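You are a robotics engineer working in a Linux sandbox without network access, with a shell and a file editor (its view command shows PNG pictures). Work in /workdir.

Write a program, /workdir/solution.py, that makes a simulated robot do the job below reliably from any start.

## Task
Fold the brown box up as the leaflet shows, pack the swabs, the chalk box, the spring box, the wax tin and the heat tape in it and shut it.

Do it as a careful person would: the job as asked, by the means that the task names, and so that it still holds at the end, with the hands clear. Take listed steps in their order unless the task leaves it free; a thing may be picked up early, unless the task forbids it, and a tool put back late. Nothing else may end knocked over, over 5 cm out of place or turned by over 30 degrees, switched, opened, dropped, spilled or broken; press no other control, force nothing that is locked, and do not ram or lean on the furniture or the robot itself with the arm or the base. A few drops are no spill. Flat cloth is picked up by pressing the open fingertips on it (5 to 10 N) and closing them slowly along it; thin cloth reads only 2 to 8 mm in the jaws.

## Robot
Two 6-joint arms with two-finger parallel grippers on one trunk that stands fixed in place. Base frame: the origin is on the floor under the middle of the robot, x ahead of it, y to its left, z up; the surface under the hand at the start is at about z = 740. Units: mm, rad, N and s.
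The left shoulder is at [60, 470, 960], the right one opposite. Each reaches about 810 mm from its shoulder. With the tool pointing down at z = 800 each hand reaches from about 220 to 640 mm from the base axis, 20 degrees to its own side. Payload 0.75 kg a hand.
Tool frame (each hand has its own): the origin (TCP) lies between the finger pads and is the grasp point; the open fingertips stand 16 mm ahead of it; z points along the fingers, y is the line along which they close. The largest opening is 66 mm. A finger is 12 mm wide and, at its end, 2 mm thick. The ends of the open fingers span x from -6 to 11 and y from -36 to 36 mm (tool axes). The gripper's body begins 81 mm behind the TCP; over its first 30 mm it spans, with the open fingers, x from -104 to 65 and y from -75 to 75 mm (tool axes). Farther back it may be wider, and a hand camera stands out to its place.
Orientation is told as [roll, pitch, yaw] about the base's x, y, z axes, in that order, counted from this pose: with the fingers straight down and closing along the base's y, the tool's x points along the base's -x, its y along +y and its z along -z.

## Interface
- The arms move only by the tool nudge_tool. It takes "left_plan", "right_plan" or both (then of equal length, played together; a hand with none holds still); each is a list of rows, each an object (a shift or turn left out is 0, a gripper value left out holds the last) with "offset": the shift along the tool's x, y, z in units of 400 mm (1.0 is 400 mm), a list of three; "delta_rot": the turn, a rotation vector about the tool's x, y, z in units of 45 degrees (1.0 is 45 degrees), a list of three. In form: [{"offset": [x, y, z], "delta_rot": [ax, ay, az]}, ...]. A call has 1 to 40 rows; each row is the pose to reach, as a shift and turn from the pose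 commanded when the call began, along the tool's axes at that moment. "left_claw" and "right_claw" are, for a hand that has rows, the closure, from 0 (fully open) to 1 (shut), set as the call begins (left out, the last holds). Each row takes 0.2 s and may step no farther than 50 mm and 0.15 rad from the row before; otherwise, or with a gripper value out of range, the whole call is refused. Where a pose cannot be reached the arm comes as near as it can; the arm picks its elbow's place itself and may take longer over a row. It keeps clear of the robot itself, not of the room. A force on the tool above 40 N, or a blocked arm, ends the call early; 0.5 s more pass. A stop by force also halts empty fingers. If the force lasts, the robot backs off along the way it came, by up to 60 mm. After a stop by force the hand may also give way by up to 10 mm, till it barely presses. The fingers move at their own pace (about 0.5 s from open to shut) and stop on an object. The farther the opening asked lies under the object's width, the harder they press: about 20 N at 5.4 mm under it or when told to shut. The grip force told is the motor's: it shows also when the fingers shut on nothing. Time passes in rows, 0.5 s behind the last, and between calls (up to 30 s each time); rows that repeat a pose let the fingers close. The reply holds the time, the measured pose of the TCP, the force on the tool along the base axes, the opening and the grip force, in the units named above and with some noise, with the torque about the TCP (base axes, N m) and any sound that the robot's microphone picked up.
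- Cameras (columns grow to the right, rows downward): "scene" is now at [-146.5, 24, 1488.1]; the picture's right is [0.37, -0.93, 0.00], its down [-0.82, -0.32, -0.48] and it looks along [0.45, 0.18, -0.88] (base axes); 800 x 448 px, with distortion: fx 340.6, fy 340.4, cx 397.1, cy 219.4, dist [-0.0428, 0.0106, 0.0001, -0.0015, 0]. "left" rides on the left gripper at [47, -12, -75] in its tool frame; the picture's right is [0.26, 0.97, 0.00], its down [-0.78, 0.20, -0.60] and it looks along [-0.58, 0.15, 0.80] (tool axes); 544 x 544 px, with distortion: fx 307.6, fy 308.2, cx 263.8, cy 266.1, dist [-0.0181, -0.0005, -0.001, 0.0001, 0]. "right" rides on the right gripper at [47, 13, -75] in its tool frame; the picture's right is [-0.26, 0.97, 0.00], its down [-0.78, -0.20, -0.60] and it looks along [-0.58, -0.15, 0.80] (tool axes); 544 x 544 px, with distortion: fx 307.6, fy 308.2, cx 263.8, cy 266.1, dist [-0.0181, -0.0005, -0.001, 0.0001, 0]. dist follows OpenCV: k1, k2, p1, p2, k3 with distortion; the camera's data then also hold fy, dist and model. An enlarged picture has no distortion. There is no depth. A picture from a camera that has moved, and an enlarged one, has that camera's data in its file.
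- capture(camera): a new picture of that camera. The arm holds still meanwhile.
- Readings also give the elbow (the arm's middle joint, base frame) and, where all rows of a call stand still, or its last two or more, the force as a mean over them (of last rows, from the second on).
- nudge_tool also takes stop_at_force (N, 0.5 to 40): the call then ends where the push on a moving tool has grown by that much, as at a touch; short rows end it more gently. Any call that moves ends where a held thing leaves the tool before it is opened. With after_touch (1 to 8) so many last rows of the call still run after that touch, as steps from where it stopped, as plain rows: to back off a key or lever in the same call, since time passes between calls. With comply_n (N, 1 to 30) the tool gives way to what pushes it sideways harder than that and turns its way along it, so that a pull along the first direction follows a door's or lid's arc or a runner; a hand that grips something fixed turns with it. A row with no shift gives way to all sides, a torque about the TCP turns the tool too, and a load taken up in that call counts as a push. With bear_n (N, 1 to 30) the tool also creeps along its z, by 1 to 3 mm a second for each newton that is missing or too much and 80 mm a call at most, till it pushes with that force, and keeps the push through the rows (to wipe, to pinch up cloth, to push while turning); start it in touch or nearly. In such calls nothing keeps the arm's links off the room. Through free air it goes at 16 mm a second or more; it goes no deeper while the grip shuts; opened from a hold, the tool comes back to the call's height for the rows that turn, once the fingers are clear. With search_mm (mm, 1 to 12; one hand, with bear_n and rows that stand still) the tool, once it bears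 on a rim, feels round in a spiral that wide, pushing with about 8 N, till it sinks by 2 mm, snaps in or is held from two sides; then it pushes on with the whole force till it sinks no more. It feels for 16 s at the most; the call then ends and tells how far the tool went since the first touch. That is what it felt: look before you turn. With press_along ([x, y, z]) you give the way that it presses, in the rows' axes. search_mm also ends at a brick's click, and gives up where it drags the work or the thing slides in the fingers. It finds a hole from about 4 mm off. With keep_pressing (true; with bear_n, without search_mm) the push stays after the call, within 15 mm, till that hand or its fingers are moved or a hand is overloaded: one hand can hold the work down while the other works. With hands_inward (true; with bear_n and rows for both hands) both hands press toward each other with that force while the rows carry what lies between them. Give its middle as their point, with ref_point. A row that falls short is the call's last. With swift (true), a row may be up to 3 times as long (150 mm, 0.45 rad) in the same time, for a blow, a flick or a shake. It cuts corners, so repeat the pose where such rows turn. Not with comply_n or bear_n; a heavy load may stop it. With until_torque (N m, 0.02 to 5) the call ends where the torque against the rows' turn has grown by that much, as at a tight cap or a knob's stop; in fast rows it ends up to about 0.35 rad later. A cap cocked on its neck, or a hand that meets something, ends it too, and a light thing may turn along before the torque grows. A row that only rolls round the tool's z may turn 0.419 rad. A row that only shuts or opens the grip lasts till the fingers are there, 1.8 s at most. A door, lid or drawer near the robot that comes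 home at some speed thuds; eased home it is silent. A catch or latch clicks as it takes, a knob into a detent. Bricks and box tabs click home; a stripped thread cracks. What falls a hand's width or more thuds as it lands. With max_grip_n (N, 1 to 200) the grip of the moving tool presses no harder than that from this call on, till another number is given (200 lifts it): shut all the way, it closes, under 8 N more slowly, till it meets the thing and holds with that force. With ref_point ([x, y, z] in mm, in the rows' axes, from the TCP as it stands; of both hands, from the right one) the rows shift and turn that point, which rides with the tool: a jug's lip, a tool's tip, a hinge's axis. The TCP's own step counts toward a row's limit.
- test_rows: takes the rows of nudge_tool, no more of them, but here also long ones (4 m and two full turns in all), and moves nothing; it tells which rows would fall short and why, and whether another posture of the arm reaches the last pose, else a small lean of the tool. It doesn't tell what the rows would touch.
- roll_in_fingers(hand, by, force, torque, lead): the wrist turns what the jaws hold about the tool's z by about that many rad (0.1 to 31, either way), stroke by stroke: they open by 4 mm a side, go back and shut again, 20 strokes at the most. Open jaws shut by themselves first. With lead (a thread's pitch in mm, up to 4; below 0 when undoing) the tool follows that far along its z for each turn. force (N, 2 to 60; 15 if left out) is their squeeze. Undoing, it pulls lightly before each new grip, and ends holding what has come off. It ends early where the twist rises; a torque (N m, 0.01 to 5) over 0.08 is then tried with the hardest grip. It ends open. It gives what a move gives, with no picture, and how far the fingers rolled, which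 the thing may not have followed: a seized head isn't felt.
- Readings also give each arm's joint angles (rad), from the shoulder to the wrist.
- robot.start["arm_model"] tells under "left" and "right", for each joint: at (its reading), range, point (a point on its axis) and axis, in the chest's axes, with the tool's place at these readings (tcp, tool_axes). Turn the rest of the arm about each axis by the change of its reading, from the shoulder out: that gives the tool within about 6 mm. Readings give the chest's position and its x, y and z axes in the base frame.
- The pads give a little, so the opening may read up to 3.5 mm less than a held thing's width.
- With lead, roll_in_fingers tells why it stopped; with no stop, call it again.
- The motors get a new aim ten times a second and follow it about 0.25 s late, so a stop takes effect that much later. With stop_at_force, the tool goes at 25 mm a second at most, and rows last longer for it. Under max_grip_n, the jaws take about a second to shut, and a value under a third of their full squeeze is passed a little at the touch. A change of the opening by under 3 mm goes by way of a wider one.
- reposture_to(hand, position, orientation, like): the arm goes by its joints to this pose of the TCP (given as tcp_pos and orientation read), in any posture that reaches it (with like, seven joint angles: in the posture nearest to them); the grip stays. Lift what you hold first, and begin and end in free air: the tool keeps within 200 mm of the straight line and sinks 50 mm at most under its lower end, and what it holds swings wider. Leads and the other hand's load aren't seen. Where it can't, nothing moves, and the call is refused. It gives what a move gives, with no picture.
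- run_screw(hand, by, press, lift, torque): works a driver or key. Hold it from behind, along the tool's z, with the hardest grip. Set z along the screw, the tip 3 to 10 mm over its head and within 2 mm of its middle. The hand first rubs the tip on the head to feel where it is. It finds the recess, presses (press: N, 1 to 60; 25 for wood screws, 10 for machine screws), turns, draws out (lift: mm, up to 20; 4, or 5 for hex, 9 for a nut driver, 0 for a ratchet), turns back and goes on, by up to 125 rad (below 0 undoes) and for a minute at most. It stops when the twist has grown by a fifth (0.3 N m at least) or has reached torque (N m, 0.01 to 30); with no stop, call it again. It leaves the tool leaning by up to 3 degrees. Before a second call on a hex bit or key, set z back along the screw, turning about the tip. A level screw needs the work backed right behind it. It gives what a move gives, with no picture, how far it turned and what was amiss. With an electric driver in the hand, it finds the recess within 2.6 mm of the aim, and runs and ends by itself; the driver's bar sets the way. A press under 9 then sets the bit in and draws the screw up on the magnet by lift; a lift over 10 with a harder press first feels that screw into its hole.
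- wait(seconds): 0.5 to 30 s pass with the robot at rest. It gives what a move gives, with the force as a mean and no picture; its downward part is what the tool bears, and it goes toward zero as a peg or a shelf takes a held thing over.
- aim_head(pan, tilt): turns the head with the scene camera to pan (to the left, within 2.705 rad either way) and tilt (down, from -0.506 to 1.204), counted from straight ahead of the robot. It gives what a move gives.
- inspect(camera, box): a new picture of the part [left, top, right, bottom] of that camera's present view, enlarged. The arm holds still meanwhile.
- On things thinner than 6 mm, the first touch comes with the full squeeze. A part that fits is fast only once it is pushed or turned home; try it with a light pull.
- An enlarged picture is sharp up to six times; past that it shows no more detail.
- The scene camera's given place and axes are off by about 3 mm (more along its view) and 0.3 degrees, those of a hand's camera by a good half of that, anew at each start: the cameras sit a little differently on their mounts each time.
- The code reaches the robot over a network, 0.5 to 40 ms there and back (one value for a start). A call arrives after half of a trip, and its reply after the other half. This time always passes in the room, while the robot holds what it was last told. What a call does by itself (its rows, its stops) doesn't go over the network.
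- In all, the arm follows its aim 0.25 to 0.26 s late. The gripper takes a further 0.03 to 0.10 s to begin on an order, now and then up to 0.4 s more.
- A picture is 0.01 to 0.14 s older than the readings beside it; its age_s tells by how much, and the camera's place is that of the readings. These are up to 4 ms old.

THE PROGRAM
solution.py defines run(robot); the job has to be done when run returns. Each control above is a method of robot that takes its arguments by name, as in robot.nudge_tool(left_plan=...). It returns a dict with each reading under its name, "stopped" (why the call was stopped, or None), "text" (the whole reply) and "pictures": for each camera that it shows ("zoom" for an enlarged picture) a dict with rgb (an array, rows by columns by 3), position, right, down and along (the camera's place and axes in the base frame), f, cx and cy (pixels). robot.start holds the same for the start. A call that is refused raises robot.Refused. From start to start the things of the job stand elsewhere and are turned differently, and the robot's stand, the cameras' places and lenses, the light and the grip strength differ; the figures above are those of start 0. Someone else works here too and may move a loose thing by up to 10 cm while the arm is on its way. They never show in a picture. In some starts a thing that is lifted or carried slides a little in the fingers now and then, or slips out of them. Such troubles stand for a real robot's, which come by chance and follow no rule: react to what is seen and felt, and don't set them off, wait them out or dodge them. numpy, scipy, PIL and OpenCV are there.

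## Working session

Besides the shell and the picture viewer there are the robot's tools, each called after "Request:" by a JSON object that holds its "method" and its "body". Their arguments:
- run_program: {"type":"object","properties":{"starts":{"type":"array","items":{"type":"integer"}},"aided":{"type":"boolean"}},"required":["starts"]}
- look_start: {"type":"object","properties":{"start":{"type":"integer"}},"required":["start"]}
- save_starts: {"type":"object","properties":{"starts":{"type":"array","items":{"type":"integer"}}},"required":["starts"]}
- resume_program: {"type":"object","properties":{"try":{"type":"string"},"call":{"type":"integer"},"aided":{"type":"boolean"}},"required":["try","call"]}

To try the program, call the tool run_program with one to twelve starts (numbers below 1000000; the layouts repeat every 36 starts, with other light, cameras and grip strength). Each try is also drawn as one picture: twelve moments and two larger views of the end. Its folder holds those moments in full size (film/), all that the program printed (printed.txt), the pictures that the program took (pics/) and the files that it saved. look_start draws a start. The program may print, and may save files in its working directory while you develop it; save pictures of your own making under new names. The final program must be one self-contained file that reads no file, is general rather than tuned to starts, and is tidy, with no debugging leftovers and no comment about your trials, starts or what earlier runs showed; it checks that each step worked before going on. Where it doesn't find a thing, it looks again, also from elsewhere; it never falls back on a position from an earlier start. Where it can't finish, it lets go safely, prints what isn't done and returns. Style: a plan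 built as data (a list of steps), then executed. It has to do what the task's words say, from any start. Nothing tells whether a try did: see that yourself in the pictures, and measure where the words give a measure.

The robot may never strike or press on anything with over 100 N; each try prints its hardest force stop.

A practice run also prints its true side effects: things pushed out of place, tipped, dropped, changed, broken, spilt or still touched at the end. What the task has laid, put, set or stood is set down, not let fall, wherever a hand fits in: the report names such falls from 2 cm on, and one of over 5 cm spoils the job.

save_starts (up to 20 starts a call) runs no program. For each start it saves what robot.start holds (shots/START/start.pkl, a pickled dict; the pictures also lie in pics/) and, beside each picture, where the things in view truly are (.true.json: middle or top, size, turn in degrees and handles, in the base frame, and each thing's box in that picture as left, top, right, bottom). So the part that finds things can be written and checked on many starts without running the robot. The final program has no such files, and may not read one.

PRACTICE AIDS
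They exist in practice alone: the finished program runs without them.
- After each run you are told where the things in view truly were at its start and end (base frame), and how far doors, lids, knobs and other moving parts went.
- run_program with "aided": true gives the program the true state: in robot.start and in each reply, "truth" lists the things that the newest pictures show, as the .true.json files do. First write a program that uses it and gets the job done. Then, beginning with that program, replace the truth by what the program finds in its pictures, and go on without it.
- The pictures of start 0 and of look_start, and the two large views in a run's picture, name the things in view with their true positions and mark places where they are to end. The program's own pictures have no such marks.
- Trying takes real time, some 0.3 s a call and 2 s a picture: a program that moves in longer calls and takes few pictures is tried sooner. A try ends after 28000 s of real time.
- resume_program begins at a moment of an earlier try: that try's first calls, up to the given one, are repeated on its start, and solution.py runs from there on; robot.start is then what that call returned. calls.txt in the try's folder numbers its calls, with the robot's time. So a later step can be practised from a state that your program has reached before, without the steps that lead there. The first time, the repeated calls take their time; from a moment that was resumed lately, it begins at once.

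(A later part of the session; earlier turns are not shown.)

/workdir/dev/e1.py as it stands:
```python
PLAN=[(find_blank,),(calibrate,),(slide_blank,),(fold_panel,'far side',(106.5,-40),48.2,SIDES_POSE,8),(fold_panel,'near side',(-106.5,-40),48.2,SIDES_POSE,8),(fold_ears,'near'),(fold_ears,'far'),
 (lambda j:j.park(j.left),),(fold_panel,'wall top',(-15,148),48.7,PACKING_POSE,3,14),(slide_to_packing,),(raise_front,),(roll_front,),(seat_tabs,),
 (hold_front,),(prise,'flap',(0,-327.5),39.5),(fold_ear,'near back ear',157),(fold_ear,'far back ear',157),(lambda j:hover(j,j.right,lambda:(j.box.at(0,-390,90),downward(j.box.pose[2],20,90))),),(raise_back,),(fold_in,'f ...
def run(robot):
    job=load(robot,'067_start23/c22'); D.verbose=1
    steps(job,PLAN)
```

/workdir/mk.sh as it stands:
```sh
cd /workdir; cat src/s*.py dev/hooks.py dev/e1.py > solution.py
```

Request:
{"method": "resume_program", "body": {"try": "067_start23", "call": 437, "aided": true}}

```text
start 23: the program ran to its end; ended at 759 s after 29 calls; force stops 0; side effects: kit box lid is still touched; kit box flap is still touched; picture: runs/069_start23/film.png
truly, at the start (base frame, mm): brown box middle [437.0, -215.0, 741.0], turned -172.0 degrees; swabs middle [480.0, 182.0, 750.0], turned 115.0 degrees; brown box inside top [438.0, -217.0, 743.0], turned -172.0 degrees; chalk box middle [384.0, 276.0, 749.0], turned -116.0 degrees; spring box middle [562.0, 44.0, 750.0], turned -142.0 degrees; wax tin middle [440.0, 73.0, 750.0], turned 112.0 degrees; heat tape middle [288.0, 33.0, 749.0], turned 78.0 degrees; brown box right front ear middle [290.0, -113.0, 741.0], turned to -0.0 degrees (shut 90.0, open 0.0); brown box front wall middle [420.0, -96.0, 741.0], turned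 to -0.0 degrees (shut 90.0, open 0.0); brown box wall top middle [416.0, -69.0, 741.0], turned to -0.0 degrees (shut 90.0, open 0.0); brown box right side middle [308.0, -234.0, 741.0], turned to 0.0 degrees (shut 90.0, open 0.0); brown box inner wall middle [412.0, -42.0, 741.0], turned to 0.0 degrees (shut 90.0, open 0.0); brown box left front ear middle [549.0, -75.0, 741.0], turned to -0.0 degrees (shut 90.0, open 0.0); brown box right back ear middle [326.0, -353.0, 741.0], turned to 0.0 degrees (shut 90.0, open 0.0); brown box back wall middle [455.0, -335.0, 741.0], turned to -0.0 degrees (shut 90.0, open 0.0); brown box left side middle [567.0, -196.0, 741.0], turned to 0.0 degrees (shut 90.0, open 0.0)
truly, at the end (base frame, mm): brown box middle [364.0, -20.0, 752.0], turned -175.0 degrees; swabs middle [480.0, 182.0, 750.0], turned 115.0 degrees; brown box inside top [364.0, -22.0, 753.0], turned -175.0 degrees; chalk box middle [384.0, 276.0, 749.0], turned -116.0 degrees; spring box middle [562.0, 44.0, 750.0], turned -142.0 degrees; wax tin middle [434.0, 130.0, 750.0], turned 122.0 degrees; heat tape middle [268.0, 105.0, 749.0], turned 112.0 degrees; brown box wall top middle [357.0, 68.0, 810.0], turned to 80.1 degrees (shut 90.0, open 0.0); brown box lid middle [376.0, -154.0, 833.0], turned to 96.4 degrees (shut 90.0, open 0.0); brown box back wall middle [374.0, -140.0, 741.0], turned to 5.9 degrees (shut 90.0, open 0.0); brown box inner wall middle [357.0, 66.0, 786.0], turned to 98.9 degrees (shut 90.0, open 0.0); brown box front wall middle [356.0, 73.0, 786.0], turned to 89.5 degrees (shut 90.0, open 0.0); brown box left back ear middle [452.0, -110.0, 766.0], turned to 85.9 degrees (shut 90.0, open 0.0); brown box left lid wing middle [478.0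, -126.0, 834.0], turned to 81.8 degrees (shut 90.0, open 0.0); brown box right front ear middle [279.0, 63.0, 786.0], turned to 89.6 degrees (shut 90.0, open 0.0); brown box right back ear middle [293.0, -122.0, 766.0], turned to 89.2 degrees (shut 90.0, open 0.0)
truly, parts that move: brown box right front ear turns from 90 (shut) to 0 (open) degrees: -0 at the start, -0 to 89.6 on the way, 89.6 at the end; brown box front wall turns from 90 (shut) to 0 (open) degrees: -0 at the start, -0 to 89.6 on the way, 89.5 at the end; brown box wall top turns from 90 (shut) to 0 (open) degrees: -0 at the start, -0 to 80.2 on the way, 80.1 at the end; brown box right side turns from 90 (shut) to 0 (open) degrees: 0 at the start, 0 to 89 on the way, 89 at the end; brown box inner wall turns from 90 (shut) to 0 (open) degrees: 0 at the start, 0 to 100.3 on the way, 98.9 at the end; brown box left front ear turns from 90 (shut) to 0 (open) degrees: -0 at the start, -0 to -0 on the way, -0 at the end; brown box right back ear turns from 90 (shut) to 0 (open) degrees: 0 at the start, 0 to 89.4 on the way, 89.2 at the end; brown box back wall turns from 90 (shut) to 0 (open) degrees: -0 at the start, -0 to 49.3 on the way, 5.9 at the end
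438 710 swing_lid+9 r e [-0.7  0.6 -2.1] z201.3 w 29.6 F [9 1 0] B398,-88,741,5 t0 nS=89 fS=89 FW=90 BW=26 WT=80 IW=100 nB=89 fB=86 flap=78
439 712 swing_lid+10 l e [ 1.1 -2.1  1.1] z3.8 w 8.2 F [-2  3  2] B398,-88,742,5 t0 
440 714 swing_lid+11 l e [-0.4 -2.8  2.7] z85.4 w 40.2 F [ 5 -8 -6] B398,-89,741,5 t0 
441 718 hover+3 l e [-1.1  0.   1.3] z101.3 w 65.9 F [10 -8 -6] B398,-89,741,5 t0 nW=83
443 718 track [393.4 -92.5   4.9]  [362  22] [102   4] | B398,-89,741,5 t0 nF=90
444 720 swing_lid+13 l e [-0.5  0.6  0. ] z58.0 w 65.9 F [-6  7  5] B398,-89,741,5 t0 
445 722 swing_lid+13 l e [-0.6  0.4  1.4] z54.4 w 65.9 F [ 6 -5 22] B398,-88,741,5 t0 
446 723 swing_lid+14 l e [-0.2  0.1  0.1] z54.5 w 65.9 F [ 5 -5  9] B398,-88,742,5 t0 
447 728 swing_lid+17 r e [-0.3 -1.1  2.2] z80.2 w 0.0 F [-7  6  3] B398,-88,742,5 t0 
448 731 swing_lid+18 r e [ 0.4  0.1 -0.6] z47.4 w 0.0 F [ 3 -2  4] B398,-88,742,5 t0 fW=82
449 736 swing_lid+19 r e [ 1.8 -0.1  1.6] z134.3 w 0.0 F [-7 -8  3] B398,-87,742,5 t0 lid=55 nW=87 fW=86
450 738 swing_lid+20 l e [-1.  -0.8  0.3] z100.3 w 65.9 F [ 7 -8 -7] B395,-78,741,5 t0 lid=54
451 740 swing_lid+21 r e [1.4 1.2 1.1] z96.1 w 0.0 F [-7 -6  5] B395,-78,741,5 t0 lid=71
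454 750 swing_lid+24 r e [-0.1 -0.4 -1.3] z128.7 w 0.0 F [2 0 4] B392,-60,741,6 t0 BW=49 lid=40 nW=83 fW=83
457 750 track [387.8 -63.3   5.5] bw=50(1) l=40(1) f=79(25) [385  11] [103   2] | B392,-60,741,6 t0 
CHECKPOINT c23 457 750 B392,-60,741,6 t0 FW=90 BW=49 WT=80 IW=99 nF=90 lid=40 flap=78 nW=83 fW=83
458 754 tuck_flap+12 r e [6.6 0.5 3.9] z63.9 w 65.5 F [ 0 -1  6] B373,-57,741,4 t0 BW=39 lid=56
459 757 tuck_flap+13 r e [ 4.3 -1.7  3.1] z33.1 w 65.5 F [-6 -6  8] B364,-21,752,5 t6 BW=7 lid=96
460 758 tuck_flap+13 r e [ 3.9 -1.1  2.6] z32.6 w 65.5 F [ 2 -3 11] B364,-20,752,5 t6 
461 758 tuck_flap+13 r e [ 3.6 -0.8  2.3] z32.3 w 65.5 F [ 2 -3 13] B364,-20,752,5 t6 
465 758 track [359.7 -23.1   4.6] bw=-1(1) l=98(1) f=79(2) [271  35] [37 62] [332  30] [276  48] | B364,-20,752,5 t6 
FAILED 23 tuck_flap the box does not look as it should
CHECKPOINT fail 466 758 B364,-20,752,5 t6 FW=90 BW=6 WT=80 IW=99 nF=90 nB=89 fB=86 lid=96 fW=82
```

```bash
cd /workdir && ls && wc -l src/* dev/* && cat mk.sh && cat src/s1_kin.py src/s2_arm.py
```

```text
dev
mk.sh
pics
runs
shots
solution.py
src
start0
    121 src/s1_kin.py
    265 src/s2_arm.py
    254 src/s3_vision.py
    151 src/s4_job.py
    280 src/s5_fold.py
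    145 src/s6_lid.py
      0 dev/__pycache__
     98 dev/arm0.py
    118 dev/arm1.py
     65 dev/base0.py
     34 dev/dbg.py
     30 dev/dry.py
      6 dev/e1.py
     54 dev/exp.py
     86 dev/hooks.py
     15 dev/ik1.py
     34 dev/old_square.py
     14 dev/plot.py
   9783 dev/rect.png
      9 dev/showlog.py
     26 dev/t1.py
     13 dev/t2.py
     42 dev/vis0.py
  11643 totalwc: dev/__pycache__: Is a directory
```

```bash
cd /workdir && cat src/s3_vision.py src/s4_job.py
```

```text
# ---------------------------------------------------------------- the box

CARD = 3.0


def _panels():
    """Name -> (parent, point on the crease, direction away from it, outline) on the flat blank.

    The origin is the middle of the floor, y points to the front wall and x to the far side.
    """
    def mirrored(*half):
        return list(half) + [(-x, y) for x, y in half[::-1]]

    panels = {
        'floor': (None, (0, 0), (0, 1), mirrored((106.5, -96.6), (106.5, 96.6))),
        'front wall': ('floor', (0, 96.6), (0, 1), mirrored((108, 96.6), (108, 144.6))),
        'wall top': ('front wall', (0, 144.6), (0, 1), mirrored((104, 144.6), (103.6, 151.4))),
        'inner wall': ('wall top', (0, 151.4), (0, 1), mirrored((103.6, 151.4), (101, 196.7))),
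        'back wall': ('floor', (0, -96.6), (0, -1), mirrored((106.5, -96.6), (106.5, -144.8))),
        'lid': ('back wall', (0, -144.8), (0, -1), mirrored((103, -144.8), (103, -327.5))),
        'flap': ('lid', (0, -327.5), (0, -1), mirrored((97.5, -327.5), (86, -367)))}
    for side, s in (('near', -1), ('far', 1)):
        for name, parent, point, away, outline in (
                ('side', 'floor', (106.5, 0), (1, 0), [(106.5, -93.7), (154.7, -93.7), (154.7, 93.7), (106.5, 93.7)]),
                ('front ear', side + ' side', (131, 93.2), (0, 1),
                 [(110, 93.2), (153, 93.2), (153, 133), (143, 152.5), (110, 152.5)]),
                ('back ear', side + ' side', (131, -93.2), (0, -1),
                 [(110, -93.2), (153, -93.2), (153, -129), (143, -149), (110, -149)]),
                ('tab', 'inner wall', (59, 196.7), (0, 1), [(41, 196), (77, 196), (75, 199.7), (43, 199.7)]),
                ('wing', 'lid', (103, -250), (1, 0), [(103, -151), (110, -153), (120, -160), (130, -171.5),
                                                      (136, -181.5), (142, -195), (142, -305.5), (103, -321)])):
            flip = np.array([s, 1])
            panels[f'{side} {name}'] = (parent, point * flip, away * flip, outline * flip)
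    return {name: (parent, np.r_[point, CARD / 2], np.r_[away, 0.], np.array(outline, float))
            for name, (parent, point, away, outline) in panels.items()}


def _rims():
    """Points along the rims of both faces of all panels: panel number, place and tangent."""
    rows = []
    for number, (_, _, _, outline) in enumerate(PANELS.values()):
        for a, b in zip(outline, np.roll(outline, -1, 0)):
            for t in np.linspace(0.002, 0.998, 2 + int(norm(b - a) / 4)):
                rows += [(number, np.r_[a + (b - a) * t, z], np.r_[unit(b - a), 0]) for z in (0, CARD)]
    return [np.array(part) for part in zip(*rows)]


PANELS = _panels()
RIM_PANEL, RIM_POINT, RIM_TANGENT = _rims()


class Box:
    """The place of the box (x, y, yaw) and the angles of its creases."""

    def __init__(self, pose, angles=None):
        self.pose = np.array(pose, float)
        self.angles = dict(angles or dict.fromkeys(PANELS, 0.0))

    @property
    def rot(self):
        return turn(Z, self.pose[2])

    def at(self, x, y, z=0.0):
        return np.r_[self.pose[:2], TABLE] + self.rot @ np.array([x, y, z], float)

    def bent(self, name, angle):
        return Box(self.pose, {**self.angles, name: angle})

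    def frames(self):
        """For each panel the rotation and shift that take the flat blank to the base frame."""
        out = {None: (self.rot, self.at(0, 0))}
        for name, (parent, point, away, _) in PANELS.items():
            rot, shift = out[parent]
            bent = rot @ turn((away[1], -away[0], 0), self.angles[name])
            out[name] = bent, shift + (rot - bent) @ point
        del out[None]
        return out

    def rims(self, pick=slice(None), step=0.0):
        rots, shifts = (np.array(part)[RIM_PANEL[pick]] for part in zip(*self.frames().values()))
        return np.einsum('nij,nj->ni', rots, RIM_POINT[pick] + step * RIM_TANGENT[pick]) + shifts


# ---------------------------------------------------------------- seeing

CAMERA_PLACE = {'left': np.array([47.2, -12.4, -75.2]), 'right': np.array([47.2, 12.4, -76.0])}
CAMERA_AXES = {'left': exp_rot(np.radians([-31.16, -23.97, 72.43])),
               'right': exp_rot(np.radians([-25.69, -33.36, 100.79]))}


class View:
    """A picture without lens distortion, with its camera's place and the card and table in it."""

    def __init__(self, picture, camera, joints=None):
        self.camera, self.joints = camera, joints
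        self.given = np.array(picture['position']), np.array([picture[k] for k in ('right', 'down', 'along')]).T
        self.place, self.axes = self.given
        self.f, self.centre = picture['f'], np.array([picture['cx'], picture['cy']])
        rgb = np.asarray(picture['rgb'], np.float32)
        if picture.get('dist') is not None:
            lens, ideal = (np.array([[self.f, 0, self.centre[0]], [0, fy, self.centre[1]], [0, 0, 1]])
                           for fy in (picture.get('fy', self.f), self.f))
            rgb = cv2.undistort(rgb, lens, np.array(picture['dist'], float), None, ideal)
        self.rgb = cv2.GaussianBlur(rgb, (0, 0), max(0.8, self.f / 900))
        self._sort_colours()
        self.edges, self.normals = self._card_edges()

    def _sort_colours(self):
        logs = np.log(self.rgb + 8)
        warm, green = logs[..., 0] - logs[..., 2], logs[..., 1] - (logs[..., 0] + logs[..., 2]) / 2
        light = self.rgb.mean(-1)
        brown = (warm > 0.3) & (warm < 1.0) & (np.abs(green - 0.08) < 0.12) & (light > 60)
        brown = cv2.morphologyEx(brown.astype(np.uint8), cv2.MORPH_OPEN, np.ones((7, 7)))
        grey = (np.abs(warm + 0.05) < 0.22) & (np.abs(green) < 0.1) & (light > 95)
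        around = grey & (cv2.dilate(brown, np.ones((41, 41))) > 0)
        sample = around if around.sum() > 300 else grey if grey.any() else light >= 0
        self.warm, self.green = warm - np.median(warm[sample]), green - np.median(green[sample])
        self.light = light / np.median(light[sample])
        self.level = np.median(self.warm[brown > 0]) / 2 if brown.any() else 0.3
        self.card = ((self.warm > self.level) & (self.warm < 3.4 * self.level) & (self.light > 0.22)
                     & (np.abs(self.green - 0.13 * self.warm) < 0.09))
        self.table = (np.abs(self.warm) < self.level) & (np.abs(self.green) < 0.09) & (self.light > 0.5)

    def _card_edges(self):
        """Points where card borders on the table, and the directions there that lead off the card."""
        over, points = self.warm - self.level, []
        for a, b, step in ((over[:-1], over[1:], (0, 1)), (over[:, :-1], over[:, 1:], (1, 0))):
            crossing = a * b < 0
            points.append(np.argwhere(crossing)[:, ::-1] + np.outer(a[crossing] / (a - b)[crossing], step))
        points = np.vstack(points)
        slope = np.gradient(cv2.GaussianBlur(over, (0, 0), 1.5))
        normals = -np.array([map_coordinates(s, points.T[::-1], order=1) for s in slope[::-1]]).T
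        normals /= np.linalg.norm(normals, axis=1, keepdims=True) + 1e-9
        keep, reach = np.ones(len(points), bool), max(1, self.f / 700)
        for mask, offset in ((self.card, -2.5), (self.card, -4), (self.table, 3.5), (self.table, 6)):
            keep &= map_coordinates(mask, (points + offset * reach * normals).T[::-1], order=0)
        keep = np.flatnonzero(keep)
        keep = keep[::1 + len(keep) // 1200]
        return points[keep], normals[keep]

    def project(self, points):
        local = (np.asarray(points, float) - self.place) @ self.axes
        return self.centre + self.f * local[..., :2] / np.maximum(local[..., 2:], 1e-3)

    def on_plane(self, pixels, z):
        """Where the rays through the pixels meet the level z."""
        pixels = np.atleast_2d(pixels)
        rays = np.c_[(pixels - self.centre) / self.f, np.ones(len(pixels))] @ self.axes.T
        return self.place + rays * ((z - self.place[2]) / np.minimum(rays[:, 2:], -1e-3))

    def silhouette(self, box):
        """The rim points on the outline of the box: their numbers, pixels and outward normals."""
        points = box.rims()
        ahead = (points - self.place) @ self.axes[:, 2] > 20
        pixels = self.project(points)
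        normals = (self.project(box.rims(step=0.1)) - pixels)[:, ::-1] * (1, -1)
        normals /= np.linalg.norm(normals, axis=1, keepdims=True) + 1e-12
        near = np.flatnonzero(ahead & np.all((pixels > -60) & (pixels < np.add(self.card.shape[::-1], 60)), 1))
        numbers, normals = np.r_[near, near], np.vstack([normals[near], -normals[near]])
        for panel in range(len(PANELS)):
            own = pixels[ahead & (RIM_PANEL == panel)].astype(np.float32)
            if len(own) > 2:
                hull = cv2.approxPolyDP(cv2.convexHull(own), 0.05, True)[:, 0].astype(float)
                sides = (np.roll(hull, -1, 0) - hull)[:, ::-1] * (1, -1)
                free = ((pixels[numbers] + 0.25 * normals) @ sides.T > (hull * sides).sum(1)).any(1)
                numbers, normals = numbers[free], normals[free]
        return numbers, pixels[numbers], normals

    def matches(self, box, reach):
        """Pairs the seen edges with the outline: rim numbers, seen pixels and normals."""
        numbers, pixels, normals = self.silhouette(box)
        if not len(numbers) or not len(self.edges):
            return numbers[:0], pixels[:0], normals[:0]
        gap = 2 * self.f / norm(box.at(0, 0)[2] - self.place[2])
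        weight = 2 * (reach + gap)
        distance, nearest = cKDTree(np.c_[pixels, weight * normals]).query(np.c_[self.edges, weight * self.normals])
        good = distance < 2.5 * reach + gap
        return numbers[nearest[good]], self.edges[good], normals[nearest[good]]

    def votes(self, box, panels=tuple(PANELS)):
        """How many points on the outline of these panels the picture bears out, and how many it belies."""
        numbers, pixels, normals = self.silhouette(box)
        own = np.isin(RIM_PANEL[numbers], [list(PANELS).index(name) for name in panels])
        reach = 4 * max(1, self.f / 600) * normals[own]
        inside, outside = (pixels[own] - reach).T[::-1], (pixels[own] + reach).T[::-1]
        card_in, table_in, card_out, table_out = (map_coordinates(mask, where, order=0)
                                                  for where in (inside, outside) for mask in (self.card, self.table))
        covered = map_coordinates(cv2.dilate(self.mask(box), np.ones((3, 3))), outside, order=0) > 0
        return np.array([np.sum(card_in & table_out), np.sum(table_in | card_out & ~covered)])

    def overlap(self, box):
        """How much more card than table the box covers in the picture."""
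        mask = self.mask(box) > 0
        return int(self.card[mask].sum()) - int(self.table[mask].sum())

    def mask(self, box):
        mask, points = np.zeros(self.card.shape, np.uint8), box.rims()
        ahead = (points - self.place) @ self.axes[:, 2] > 20
        pixels = np.round(self.project(points[ahead])).astype(np.int32)
        for panel in np.unique(RIM_PANEL[ahead]):
            cv2.fillConvexPoly(mask, cv2.convexHull(pixels[RIM_PANEL[ahead] == panel]), 1)
        return mask


def fit_outline(views, model, spread, reaches):
    """Fits changes of parameters, each within about its `spread`, to the card's edges in the views.

    model(change) places the views' cameras and returns the Box.  `reaches` are the distances (in
    pixels of an unenlarged picture) over which edges are paired, round by round.  Returns the change
    and its standard deviation.
    """
    spread = np.asarray(spread, float)
    x = np.zeros(len(spread))
    zooms = [max(1, view.f / 600) for view in views]
    for reach in reaches:
        box = model(x * spread)
        pairs = [view.matches(box, reach * zoom) for view, zoom in zip(views, zooms)]

        def errors(values):
            rims = model(values * spread).rims()
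            return [((view.project(rims[numbers]) - seen) * normals).sum(1) / zoom
                    for view, zoom, (numbers, seen, normals) in zip(views, zooms, pairs)]

        error = np.concatenate(errors(x))
        slope = np.array([(np.concatenate(errors(x + 1e-3 * e)) - error) / 1e-3 for e in np.eye(len(x))]).T
        step = np.zeros(len(x))
        for _ in range(4):
            weights = 1 / (1 + (2 * (error + slope @ step) / reach) ** 2) / (4 * reach**2)
            stiffness = (slope.T * weights) @ slope + np.eye(len(x))
            step = -np.linalg.solve(stiffness, (slope.T * weights) @ error + x)
        x = x + step
    return x * spread, np.sqrt(np.diag(np.linalg.inv(stiffness))) * spread


def search_box(view, box, yaws):
    """The pose on the whole table at which the box's shadow-picture best covers the card in the view."""
    cell, corner, half = 4.0, np.array([-300., -1100]), 110
    grid = np.stack(np.meshgrid(np.arange(370), np.arange(450)), -1) * cell + corner
    pixels = view.project(np.dstack([grid, np.full(grid.shape[:2], TABLE + CARD)])).astype(np.float32)
    evidence = cv2.remap(view.card.astype(np.float32) - view.table, pixels, None, cv2.INTER_LINEAR)
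    evidence[grid[..., 0] < 235] = 0
    found = []
    for yaw in yaws:
        flat = view.on_plane(view.project(Box([*box.pose[:2], yaw], box.angles).rims()), TABLE + CARD)
        cells = np.round(((flat[:, :2] - box.pose[:2]) / cell + half) * 16).astype(np.int32)
        shape = np.zeros((2 * half + 1,) * 2, np.float32)
        for panel in range(len(PANELS)):
            cv2.fillConvexPoly(shape, cv2.convexHull(cells[RIM_PANEL == panel]), 1, shift=4)
        _, score, _, where = cv2.minMaxLoc(cv2.matchTemplate(evidence, shape, cv2.TM_CCORR))
        found.append((score / shape.sum(), *(corner + np.add(where, half) * cell), yaw))
    score, *pose = max(found)
    return score, np.array(pose)


# ---------------------------------------------------------------- finding the box

PARKED = np.array([0.0, -0.15, 1.75, 0, 1.5, 0])
HEAD = {'pan': -0.15, 'tilt': 0.92}


def downward(yaw, lean=0.0, toward=0.0):
    """Tool axes with the fingers down, closing across `yaw`, and pointing `lean` degrees to the bearing `toward`."""
    return turn((sind(toward), -cosd(toward), 0), lean) @ turn(Z, yaw) @ FINGERS_DOWN


def bearing(arm, place):
    way = place - SHOULDER[arm.name]
    return np.degrees(np.arctan2(way[1], way[0]))


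def fingertip_error(arm, views):
    """How far (tool y and z) the open fingers' ends lie from where the arm's camera should see them."""
    light = np.percentile([view.rgb.mean(-1) for view in views], 70, axis=0)
    place, axes = arm.camera
    ends, steps = [], np.linspace(-5, 5, 101)
    for side in (-1, 1):
        ys = side * (OPEN / 2 - steps)
        local = (np.array([[FINGERTIPS + (x, y, 0) for x in (-1.5, 0, 1.5)] for y in ys]) - place) @ axes
        pixels = views[0].centre + views[0].f * local[..., :2] / local[..., 2:]
        profile = map_coordinates(light, pixels.T[::-1], order=1).mean(0)
        ends.append(ys[np.argmax(profile > (profile[:10].mean() + profile[-10:].mean()) / 2)])
    middle = FINGERTIPS + Y * np.mean(ends)
    return np.clip(place + (middle - place) * OPEN / (ends[1] - ends[0]) - FINGERTIPS, -5, 5) * (0, 1, 1)


class Job(Rig):
    """The robot and what it knows of the box."""

    def __init__(self, robot):
        super().__init__(robot)
        self.box = self.overview = None
        self.doubt = {}

    def park(self, arm):
        arm.work_with()
        if arm.pose[0][2] < TABLE + 110:
            arm.shift(Z * (TABLE + 130 - arm.pose[0][2]), speed=150, push=0 * Z)
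        if np.abs(arm.goal - PARKED).max() > 0.05:
            arm.swing(PARKED)

    def close_up(self, points):
        """An enlarged picture of the points from the head."""
        pixels = self.overview.project(points)
        size = np.array(self.overview.card.shape[::-1])
        return self.look(part=np.r_[np.clip(pixels.min(0) - 14, 0, size - 40), np.clip(pixels.max(0) + 14, 40, size)])

    def track(self, arm=None, unsure=()):
        """Measures the box anew from the head and the arm's hand, also the angles of the panels in `unsure`.

        Returns how far the box has moved.
        """
        before = self.box
        views = [self.close_up(before.rims())] + ([self.look(arm)] if arm else [])
        for again in (False, True):
            self.box = self._fitted(views, unsure)
            good, bad = sum(view.votes(self.box) for view in views)
            if good > 60 + 2.5 * bad:
                return float(np.linalg.norm(self.box.rims() - before.rims(), axis=1).mean())
            if not again:
                pose = search_box(self.look(), before, before.pose[2] + np.arange(-45, 46, 3))[1]
                self.box = Box(pose, before.angles)
                views[0] = self.close_up(self.box.rims())
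        raise Failed('the box does not look as it should')

    def _fitted(self, views, unsure):
        box = self.box
        if unsure and unsure[0] in ('back wall', 'lid'):
            box = max((box.bent(unsure[0], angle) for angle in range(0, 91, 3)),
                      key=lambda bent: sum(view.overlap(bent) for view in views))
        names = [name for name, angle in box.angles.items() if name in unsure or abs(angle) > 5]

        def model(change):
            self.place_camera(views[0])
            views[0].place = views[0].place + np.r_[change[3:5], 0]
            return Box(box.pose + change[:3], {**box.angles, **{n: box.angles[n] + c for n, c in zip(names, change[5:])}})

        spread = [15, 15, 5, 1.5, 1.5] + [25 if name in unsure else 2 for name in names]
        change, deviation = fit_outline(views, model, spread, (14, 10, 7, 5, 3, 2, 1.5, 1))
        self.doubt = dict(zip(names, deviation[5:]))
        fitted = model(change)
        return Box(fitted.pose, {**box.angles, **{name: fitted.angles[name] for name in unsure}})

    def vantage(self, arm, height, yaw, lean, toward):
        """The posture with this height and attitude (counted from the arm's own bearing) that shows the blank best."""
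        arm.work_with()
        outline = self.box.rims(self.overview.silhouette(self.box)[0])
        options = []
        for waist in SIDE[arm.name] * np.arange(-15, 66, 5):
            rot = downward(waist + yaw, lean, waist + toward)
            for radius in range(300, 700, 25):
                place = SHOULDER[arm.name] * (1, 1, 0) + (radius * cosd(waist), radius * sind(waist), TABLE + height)
                body, q = place - 110 * rot[:, 2], arm.posture(place, rot)
                if q is not None and max(place[0], body[0]) < 510 and body[0] > (220 if body[2] > 950 else 300):
                    eye, axes = arm.camera_at(q)
                    x, y, z = ((outline - eye) @ axes).T
                    seen = (np.abs(x) < 0.8 * z) & (y > -0.8 * z) & (y < 0.2 * z - np.abs(x))
                    options.append((np.sum(z[seen] ** -0.7), tuple(q)))
        return np.array(max(options)[1])


def find_blank(job):
    """Looks over the table with both arms out of the way and finds the flat box."""
    for arm in job.arms:
        job.park(arm)
    job.call('aim_head', **HEAD)
    job.overview = job.look()
    score, pose = search_box(job.overview, Box((420, -200, 0)), range(-180, 180, 4))
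    if score < 0.45:
        raise Failed('the flat box is not in view')
    job.box = Box(pose)
    view = job.close_up(job.box.rims())
    job.box = Box(pose + fit_outline([view], lambda change: Box(pose + change), (10, 10, 3), (8, 5, 3, 2, 1))[0])


def calibrate(job):
    """Measures the errors of the joint readings and cameras, with the flat box as the pattern."""
    box, views = job.box, [job.close_up(job.box.rims())]
    for arm in job.arms:
        side = SIDE[arm.name]
        for height, yaw, lean, toward in ((150, 0, 50, 0), (110, 0, 10, 0), (120, 50, 25, 70), (130, 130, 25, 0),
                                          (240, 60, 5, 180), (130, -50, 20, -60)):
            arm.swing(job.vantage(arm, height, side * yaw, lean, side * toward), width=OPEN)
            arm.stay()
            views.append(job.look(arm))
        job.park(arm)

    def model(change):
        job.head_error = change[3:9]
        for hand, own in zip(job.arms, change[9:].reshape(2, 4, 3)):
            hand.offsets = np.radians(own[:2].ravel())
            hand.camera = CAMERA_PLACE[hand.name] + own[2], exp_rot(np.radians(own[3])) @ CAMERA_AXES[hand.name]
        for each in views:
            job.place_camera(each)
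        return Box(box.pose + change[:3])

    spread = [10, 10, 2] + [3] * 3 + [0.3] * 3 + ([2, 1, 1, 4, 3, 3] + [1.5, 1.5, 2] + [0.15] * 3) * 2
    job.box = model(fit_outline(views, model, spread, (20, 20, 14, 10, 7, 5, 3, 2, 1.5, 1, 1))[0])
    for arm in job.arms:
        own = [view for view in views if view.camera == arm.name]
        good, bad = sum(view.votes(job.box) for view in own)
        if len(own) < 3 or good < 6 * bad:
            raise Failed(f'the pictures from the {arm.name} hand do not fit the flat box')
        arm.tips = FINGERTIPS + fingertip_error(arm, own)
```

```bash
cd /workdir && cat src/s5_fold.py
```

```text
# ---------------------------------------------------------------- folding

SIDES_POSE = (414, -212, 0)        # here the right hand reaches both side walls
PACKING_POSE = (385, -80, 8)       # here the left hand reaches the front wall and the floor


def check(holds, complaint):
    if not holds:
        raise Failed(complaint)


def easiest(arm, place, rot):
    """The tool axes, or the same with the fingers swapped, whichever twists the wrist less."""
    options = [(abs(q[5]), k) for k in (1, -1) for q in [arm.posture(place, rot * (k, k, 1))] if q is not None]
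    if not options:
        raise Unreachable(f'the {arm.name} hand cannot reach {np.round(place)}')
    return rot * (min(options)[1], min(options)[1], 1)


def hover(job, arm, pose_for, width=OPEN):
    """Goes to pose_for() and measures the box from there; follows it if it has been moved meanwhile."""
    for _ in range(3):
        arm.travel(*pose_for(), width=width)
        if job.track(arm) < 15:
            return
    raise Failed('the box does not stay in its place')


def pin(job, arm, x, y, lean, toward, force=17):
    """Holds a flat part of the box down with both fingertips, side by side across the box."""
    def pose(z):
        yaw = job.box.pose[2] + toward
        return job.box.at(x, y, z), downward(yaw, lean, yaw)

    arm.work_with()
    hover(job, arm, lambda: pose(80))
    arm.press(*pose(CARD + 5 * sind(lean)), force)


def lift_off(arm, height=80):
    arm.shift(Z * (TABLE + height - arm.aim[0][2]), speed=120, push=0 * Z)


def slide_blank(job):
    """Slides the flat box, with two fingertips on its middle, to where the far side wall is in reach."""
    arm = job.right
    for _ in range(4):
        way = np.r_[SIDES_POSE[:2] - job.box.pose[:2], 0] - X * (8 + 0.9 * max(job.box.pose[2], 0))
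        if abs(way[0]) < 14 and abs(way[1]) < 25:
            return
        pin(job, arm, 0, -70, 0, 0, force=16)
        arm.shift(way, push=arm.push + 3 * unit(way))
        lift_off(arm)
        job.box.pose[:2] += way[:2]
        job.track(arm)
    raise Failed('the flat box does not slide into reach')


class Crease:
    """The right hand's work on an outer panel that is hinged to a part lying flat.

    Places are (out, up) from the crease; a roll tilts the hand about the crease, over the flat part.
    """

    def __init__(self, job, name, spot, length):
        self.job, self.arm, self.name, self.spot, self.length = job, job.right, name, np.r_[spot, 0], length
        self.arm.work_with()
        self.side = 1
        self.side = np.sign(easiest(self.arm, self.at(0, 20), self.rot(0))[:, 1] @ self.out)

    @property
    def out(self):
        return self.job.box.rot @ PANELS[self.name][2]

    @property
    def angle(self):
        return self.job.box.angles[self.name]

    def at(self, out, up):
        return self.job.box.at(*self.spot) + self.out * out + Z * up

    def rot(self, roll):
        return frame(self.out * sind(roll) - Z * cosd(roll), self.side * (self.out * cosd(roll) + Z * sind(roll)))

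    def pose(self, out, up, roll):
        return self.at(out, up), self.rot(roll)

    def measure(self, expected, **others):
        self.job.box.angles.update({self.name: expected}, **others)
        self.job.track(self.arm, (self.name, *others))

    def stroke(self, roll, overhang):
        """One fingertip holds the flat part down while the other takes the panel up by its edge."""
        arm, middle, flat = self.arm, self.length + 3 - OPEN / 2, self.angle < 6
        arm.work_with()
        if overhang:
            arm.move(self.pose(middle + overhang, 75, 0), self.pose(middle + overhang, 14, -2))
        else:
            arm.move(self.pose(middle + 3, 30, -2))
        arm.press(*self.pose(middle, 1.8, -2), 24)
        arm.shift(-3 * self.out, width=28, push=arm.push - 4 * self.out, grip=13 if flat else 9)
        arm.work_with(-self.side * (arm.width / 2 + 1))
        heel = arm.aim[0] - self.out * (0 if flat else 4)
        arm.move((heel, self.rot(roll)), spin=22)
        self.job.wait(1)
        arm.move((heel + 8 * Z, self.rot(0.6 * roll)), width=OPEN, push=0 * Z)
        arm.work_with()
        arm.move(self.pose(self.length - 25, 45 + 4 * overhang, 0), grip=200, spin=40)
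        self.measure(12 if flat else 31)

    def prise(self, slack=0, overhang=0):
        """Raises the panel stroke by stroke.  `slack` is the angle by which a crease farther out gives way."""
        hover(self.job, self.arm, lambda: self.pose(self.length - 25, 80 + overhang, 0))
        for _ in range(6):
            if self.angle > 24:
                return
            self.stroke(22 + slack if self.angle < 6 else 43 + slack / 3, overhang)
        raise Failed(f'the {self.name} does not come up')

    def grip(self):
        """Takes the raised panel between the jaws; the working point is then on the crease."""
        arm, height = self.arm, self.length * sind(self.angle)
        if self.angle > 60:
            up = self.length - 22
            arm.approach(self.pose(5, up, -10))
            arm.stay(width=0)
        else:
            out, up = self.length * cosd(self.angle) - 0.27 * height + 4, self.length - height + 3
            arm.work_with(self.side * (out / 2 + 5))
            arm.approach(self.pose(out + 11, 35, -15), self.pose(out + 3, 12, -15), self.pose(out, 3, -15), width=out + 11)
            arm.work_with()
            arm.stay(width=0)
            arm.move(self.pose(8, up, -10), speed=30)
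        check(arm.width > 1, f'the {self.name} is not between the jaws')
        arm.work_with(z=up)

    def let_go(self):
        self.arm.work_with()
        self.arm.move(self.pose(-5, self.length - 5, 10), self.pose(-15, 90, 0), width=OPEN, spin=40, push=0 * Z)


def fold_panel(job, name, spot, length, carry_to, hold, slack=0):
    """Raises an outer panel, carries the box by it to a pose, and bends it far enough over to stay up."""
    crease, arm = Crease(job, name, spot, length), job.right
    crease.prise(slack)
    crease.grip()
    job.box.pose = np.array(carry_to, float)
    arm.approach(crease.pose(0, 2.5, 0))
    arm.move(crease.pose(0, 2.5, 48), push=-6 * Z)
    job.wait(hold)
    arm.move(crease.pose(0, 2.5, 0), spin=40, push=0 * Z)
    crease.let_go()
    crease.measure(78)
    check(crease.angle > 65, f'the {name} does not stay up')


def square_up(job, name):
    """Presses a side wall inward with the shut fingertips, so far that it springs back to a right angle."""
    crease, arm = Crease(job, name, PANELS[name][1][:2], 48.2), job.right

    def pose(angle):
        return crease.pose(41 * cosd(angle) + 4 * sind(angle), 1.5 + 41 * sind(angle) - 1.5 * cosd(angle), 0)

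    hover(job, arm, lambda: crease.pose(22, 85, 0), width=0)
    for force in (22, 23, 26):
        arm.approach(crease.pose(22, 85, 0), crease.pose(22, 42, 0))
        arm.move(*[pose(angle) for angle in np.linspace(85, 153, 7)], speed=40)
        arm.stay(push=-force * Z - 5 * crease.out)
        job.wait(5)
        arm.move(pose(120), crease.pose(-10, 85, 0), push=0 * Z)
        crease.measure(90, **{name.replace('side', ear): -16 for ear in ('front ear', 'back ear')})
        if crease.angle > 89.5:
            return
    raise Failed(f'the {name} does not stay upright')


def fold_ear(job, name, over):
    """Takes an upright ear between the jaws and turns it inward about its crease, to the angle `over`."""
    arm, (across, along) = job.right, np.sign(PANELS[name][1][:2])

    def pose(angle, up=25):
        way = job.box.rot @ (-across * sind(angle), along * cosd(angle), 0)
        return job.box.at(108 * across, 93.2 * along, up) + 44 * way, frame(way * 0.18 - Z, across * np.cross(way, Z))

    start, rest = job.box.angles[name], 0.65 * over - 14
    arm.work_with()
    hover(job, arm, lambda: pose(start, 85), width=38)
    arm.approach(pose(start))
    arm.stay(width=0)
    check(arm.width > 1, f'the {name} is not between the jaws')
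    arm.move(*[pose(angle) for angle in np.linspace(start, over, 12)], spin=42)
    job.wait(2)
    check(arm.width > 1, f'the {name} has slipped from the jaws')
    arm.move(*[pose(angle) for angle in np.linspace(over - 10, rest, 5)], spin=42)
    job.box.angles[name] = rest
    arm.move(pose(rest, 85), width=38, speed=90)


def fold_ears(job, side):
    """The left hand holds the front flap down while the right folds the two ears of one side wall."""
    pin(job, job.left, 58 if side == 'near' else -40, 180, 35, -90)
    square_up(job, f'{side} side')
    fold_ear(job, f'{side} back ear', 148)
    fold_ear(job, f'{side} front ear', 157)
    job.right.shift(-90 * Y, speed=150)
    lift_off(job.left)


def on_front(job, front, top, inner, lean, depth=13):
    """The left hand's pose with a fingertip on the outside of the inner wall, `depth` from its edge."""
    total = front + top + inner
    chain = ((48, front), (6.8, front + top), (45.3, total), (-depth, max(total, 114 - lean)), (CARD / 2, total - 90))
    y, z = sum(length * np.array([cosd(angle), sind(angle)]) for length, angle in chain)
    return job.box.at(0, 96.6 + y, CARD / 2 + z), downward(job.box.pose[2], lean, job.box.pose[2] - 90)


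def slide_to_packing(job):
    arm = job.right
    pin(job, arm, 0, -70, 35, 90, force=20)
    before, (place, rot) = job.box.at(0, -70), arm.aim
    spin = turn(Z, PACKING_POSE[2] - job.box.pose[2])
    job.box.pose = np.array(PACKING_POSE, float)
    way = job.box.at(0, -70) - before
    arm.move((place + way, spin @ rot))
    job.track()


def raise_front(job):
    """The shut left fingers go under the raised edge and take the front wall up against the ears."""
    arm, top, inner = job.left, job.box.angles['wall top'], job.box.angles['inner wall']
    arm.work_with(-2)
    hover(job, arm, lambda: (job.box.at(0, 230, 70), on_front(job, 0, 0, 0, 42)[1]), width=0)
    place, rot = on_front(job, 0, top, inner, 42)
    arm.approach((place + 25 * job.box.rot[:, 1], rot))
    arm.move((place, rot), speed=30, push=-4 * job.box.rot[:, 1])
    snap(job, 'up', job.box.at(0, 140, 20))
    arm.move(*[on_front(job, front, top + 6, inner + 6, 42) for front in range(10, 91, 10)], speed=45)
    snap(job, 'up', job.box.at(0, 110, 20))
    job.wait(2)
    arm.move(*[on_front(job, front, top, inner, 30) for front in (70, 50, 35)], speed=80, push=0 * Z)
    job.box.angles['front wall'] = 48
    job.track(arm, ('front wall', 'wall top'))


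def roll_front(job):
    """One left finger rolls the inner wall over the ears and pushes it into its slots."""
    arm, ahead = job.left, job.box.rot[:, 1]
    start, top, inner = (job.box.angles[name] for name in ('front wall', 'wall top', 'inner wall'))
    arm.work_with(-OPEN / 2 - 1)
    arm.approach(on_front(job, start - 10, top, inner, 25), width=OPEN)
    arm.move(*[on_front(job, front, top + 6, inner + 6, 25, 17) for front in np.linspace(start, 90, 5)], speed=45, push=-2 * ahead)
    arm.move(*[on_front(job, 90, bend, inner + 13, 32 - bend / 4, 15) for bend in np.linspace(top + 12, 90, 7)], speed=30,
             push=-4 * Z - 2 * ahead)
    arm.move(*[on_front(job, 90, 90, bend, 12 - bend / 6, 16 - bend / 8) for bend in (25, 35, 45, 55, 65, 70)], speed=30, push=-8 * Z + 2 * ahead)
    arm.stay(width=0, push=-4 * Z)
    job.box.angles.update({'front wall': 90, 'wall top': 70, 'inner wall': 110})
    job.box.pose[:2] += 14 * ahead[:2]
    check(5 < arm.width < 11, 'the inner wall does not lie against the ears')


def seat_tabs(job):
    """While the left jaws hold the double wall shut, the right fingertips press its top and so the tabs home."""
    arm = job.right

    def pose(z):
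        return job.box.at(-80, 91, z), downward(job.box.pose[2] + 90, 27, job.box.pose[2])

    lift_off(arm, 100)
    arm.travel(job.box.at(-80, -30, 100), pose(0)[1], width=0)
    hover(job, arm, lambda: pose(80), width=0)
    arm.press(*pose(54), 22)
    snap(job, 'seat', job.box.at(0, 90, 20))
    job.left.stay(width=0, grip=6)
    job.left.stay(width=OPEN, grip=200, push=0 * Z)
    snap(job, 'seat', job.box.at(0, 90, 20))
    lift_off(arm, 100)
    snap(job, 'seat', cam='right')
    arm.shift(-100 * Y)
    lift_off(job.left, 100)
    snap(job, 'seat', job.box.at(0, 90, 20))
```

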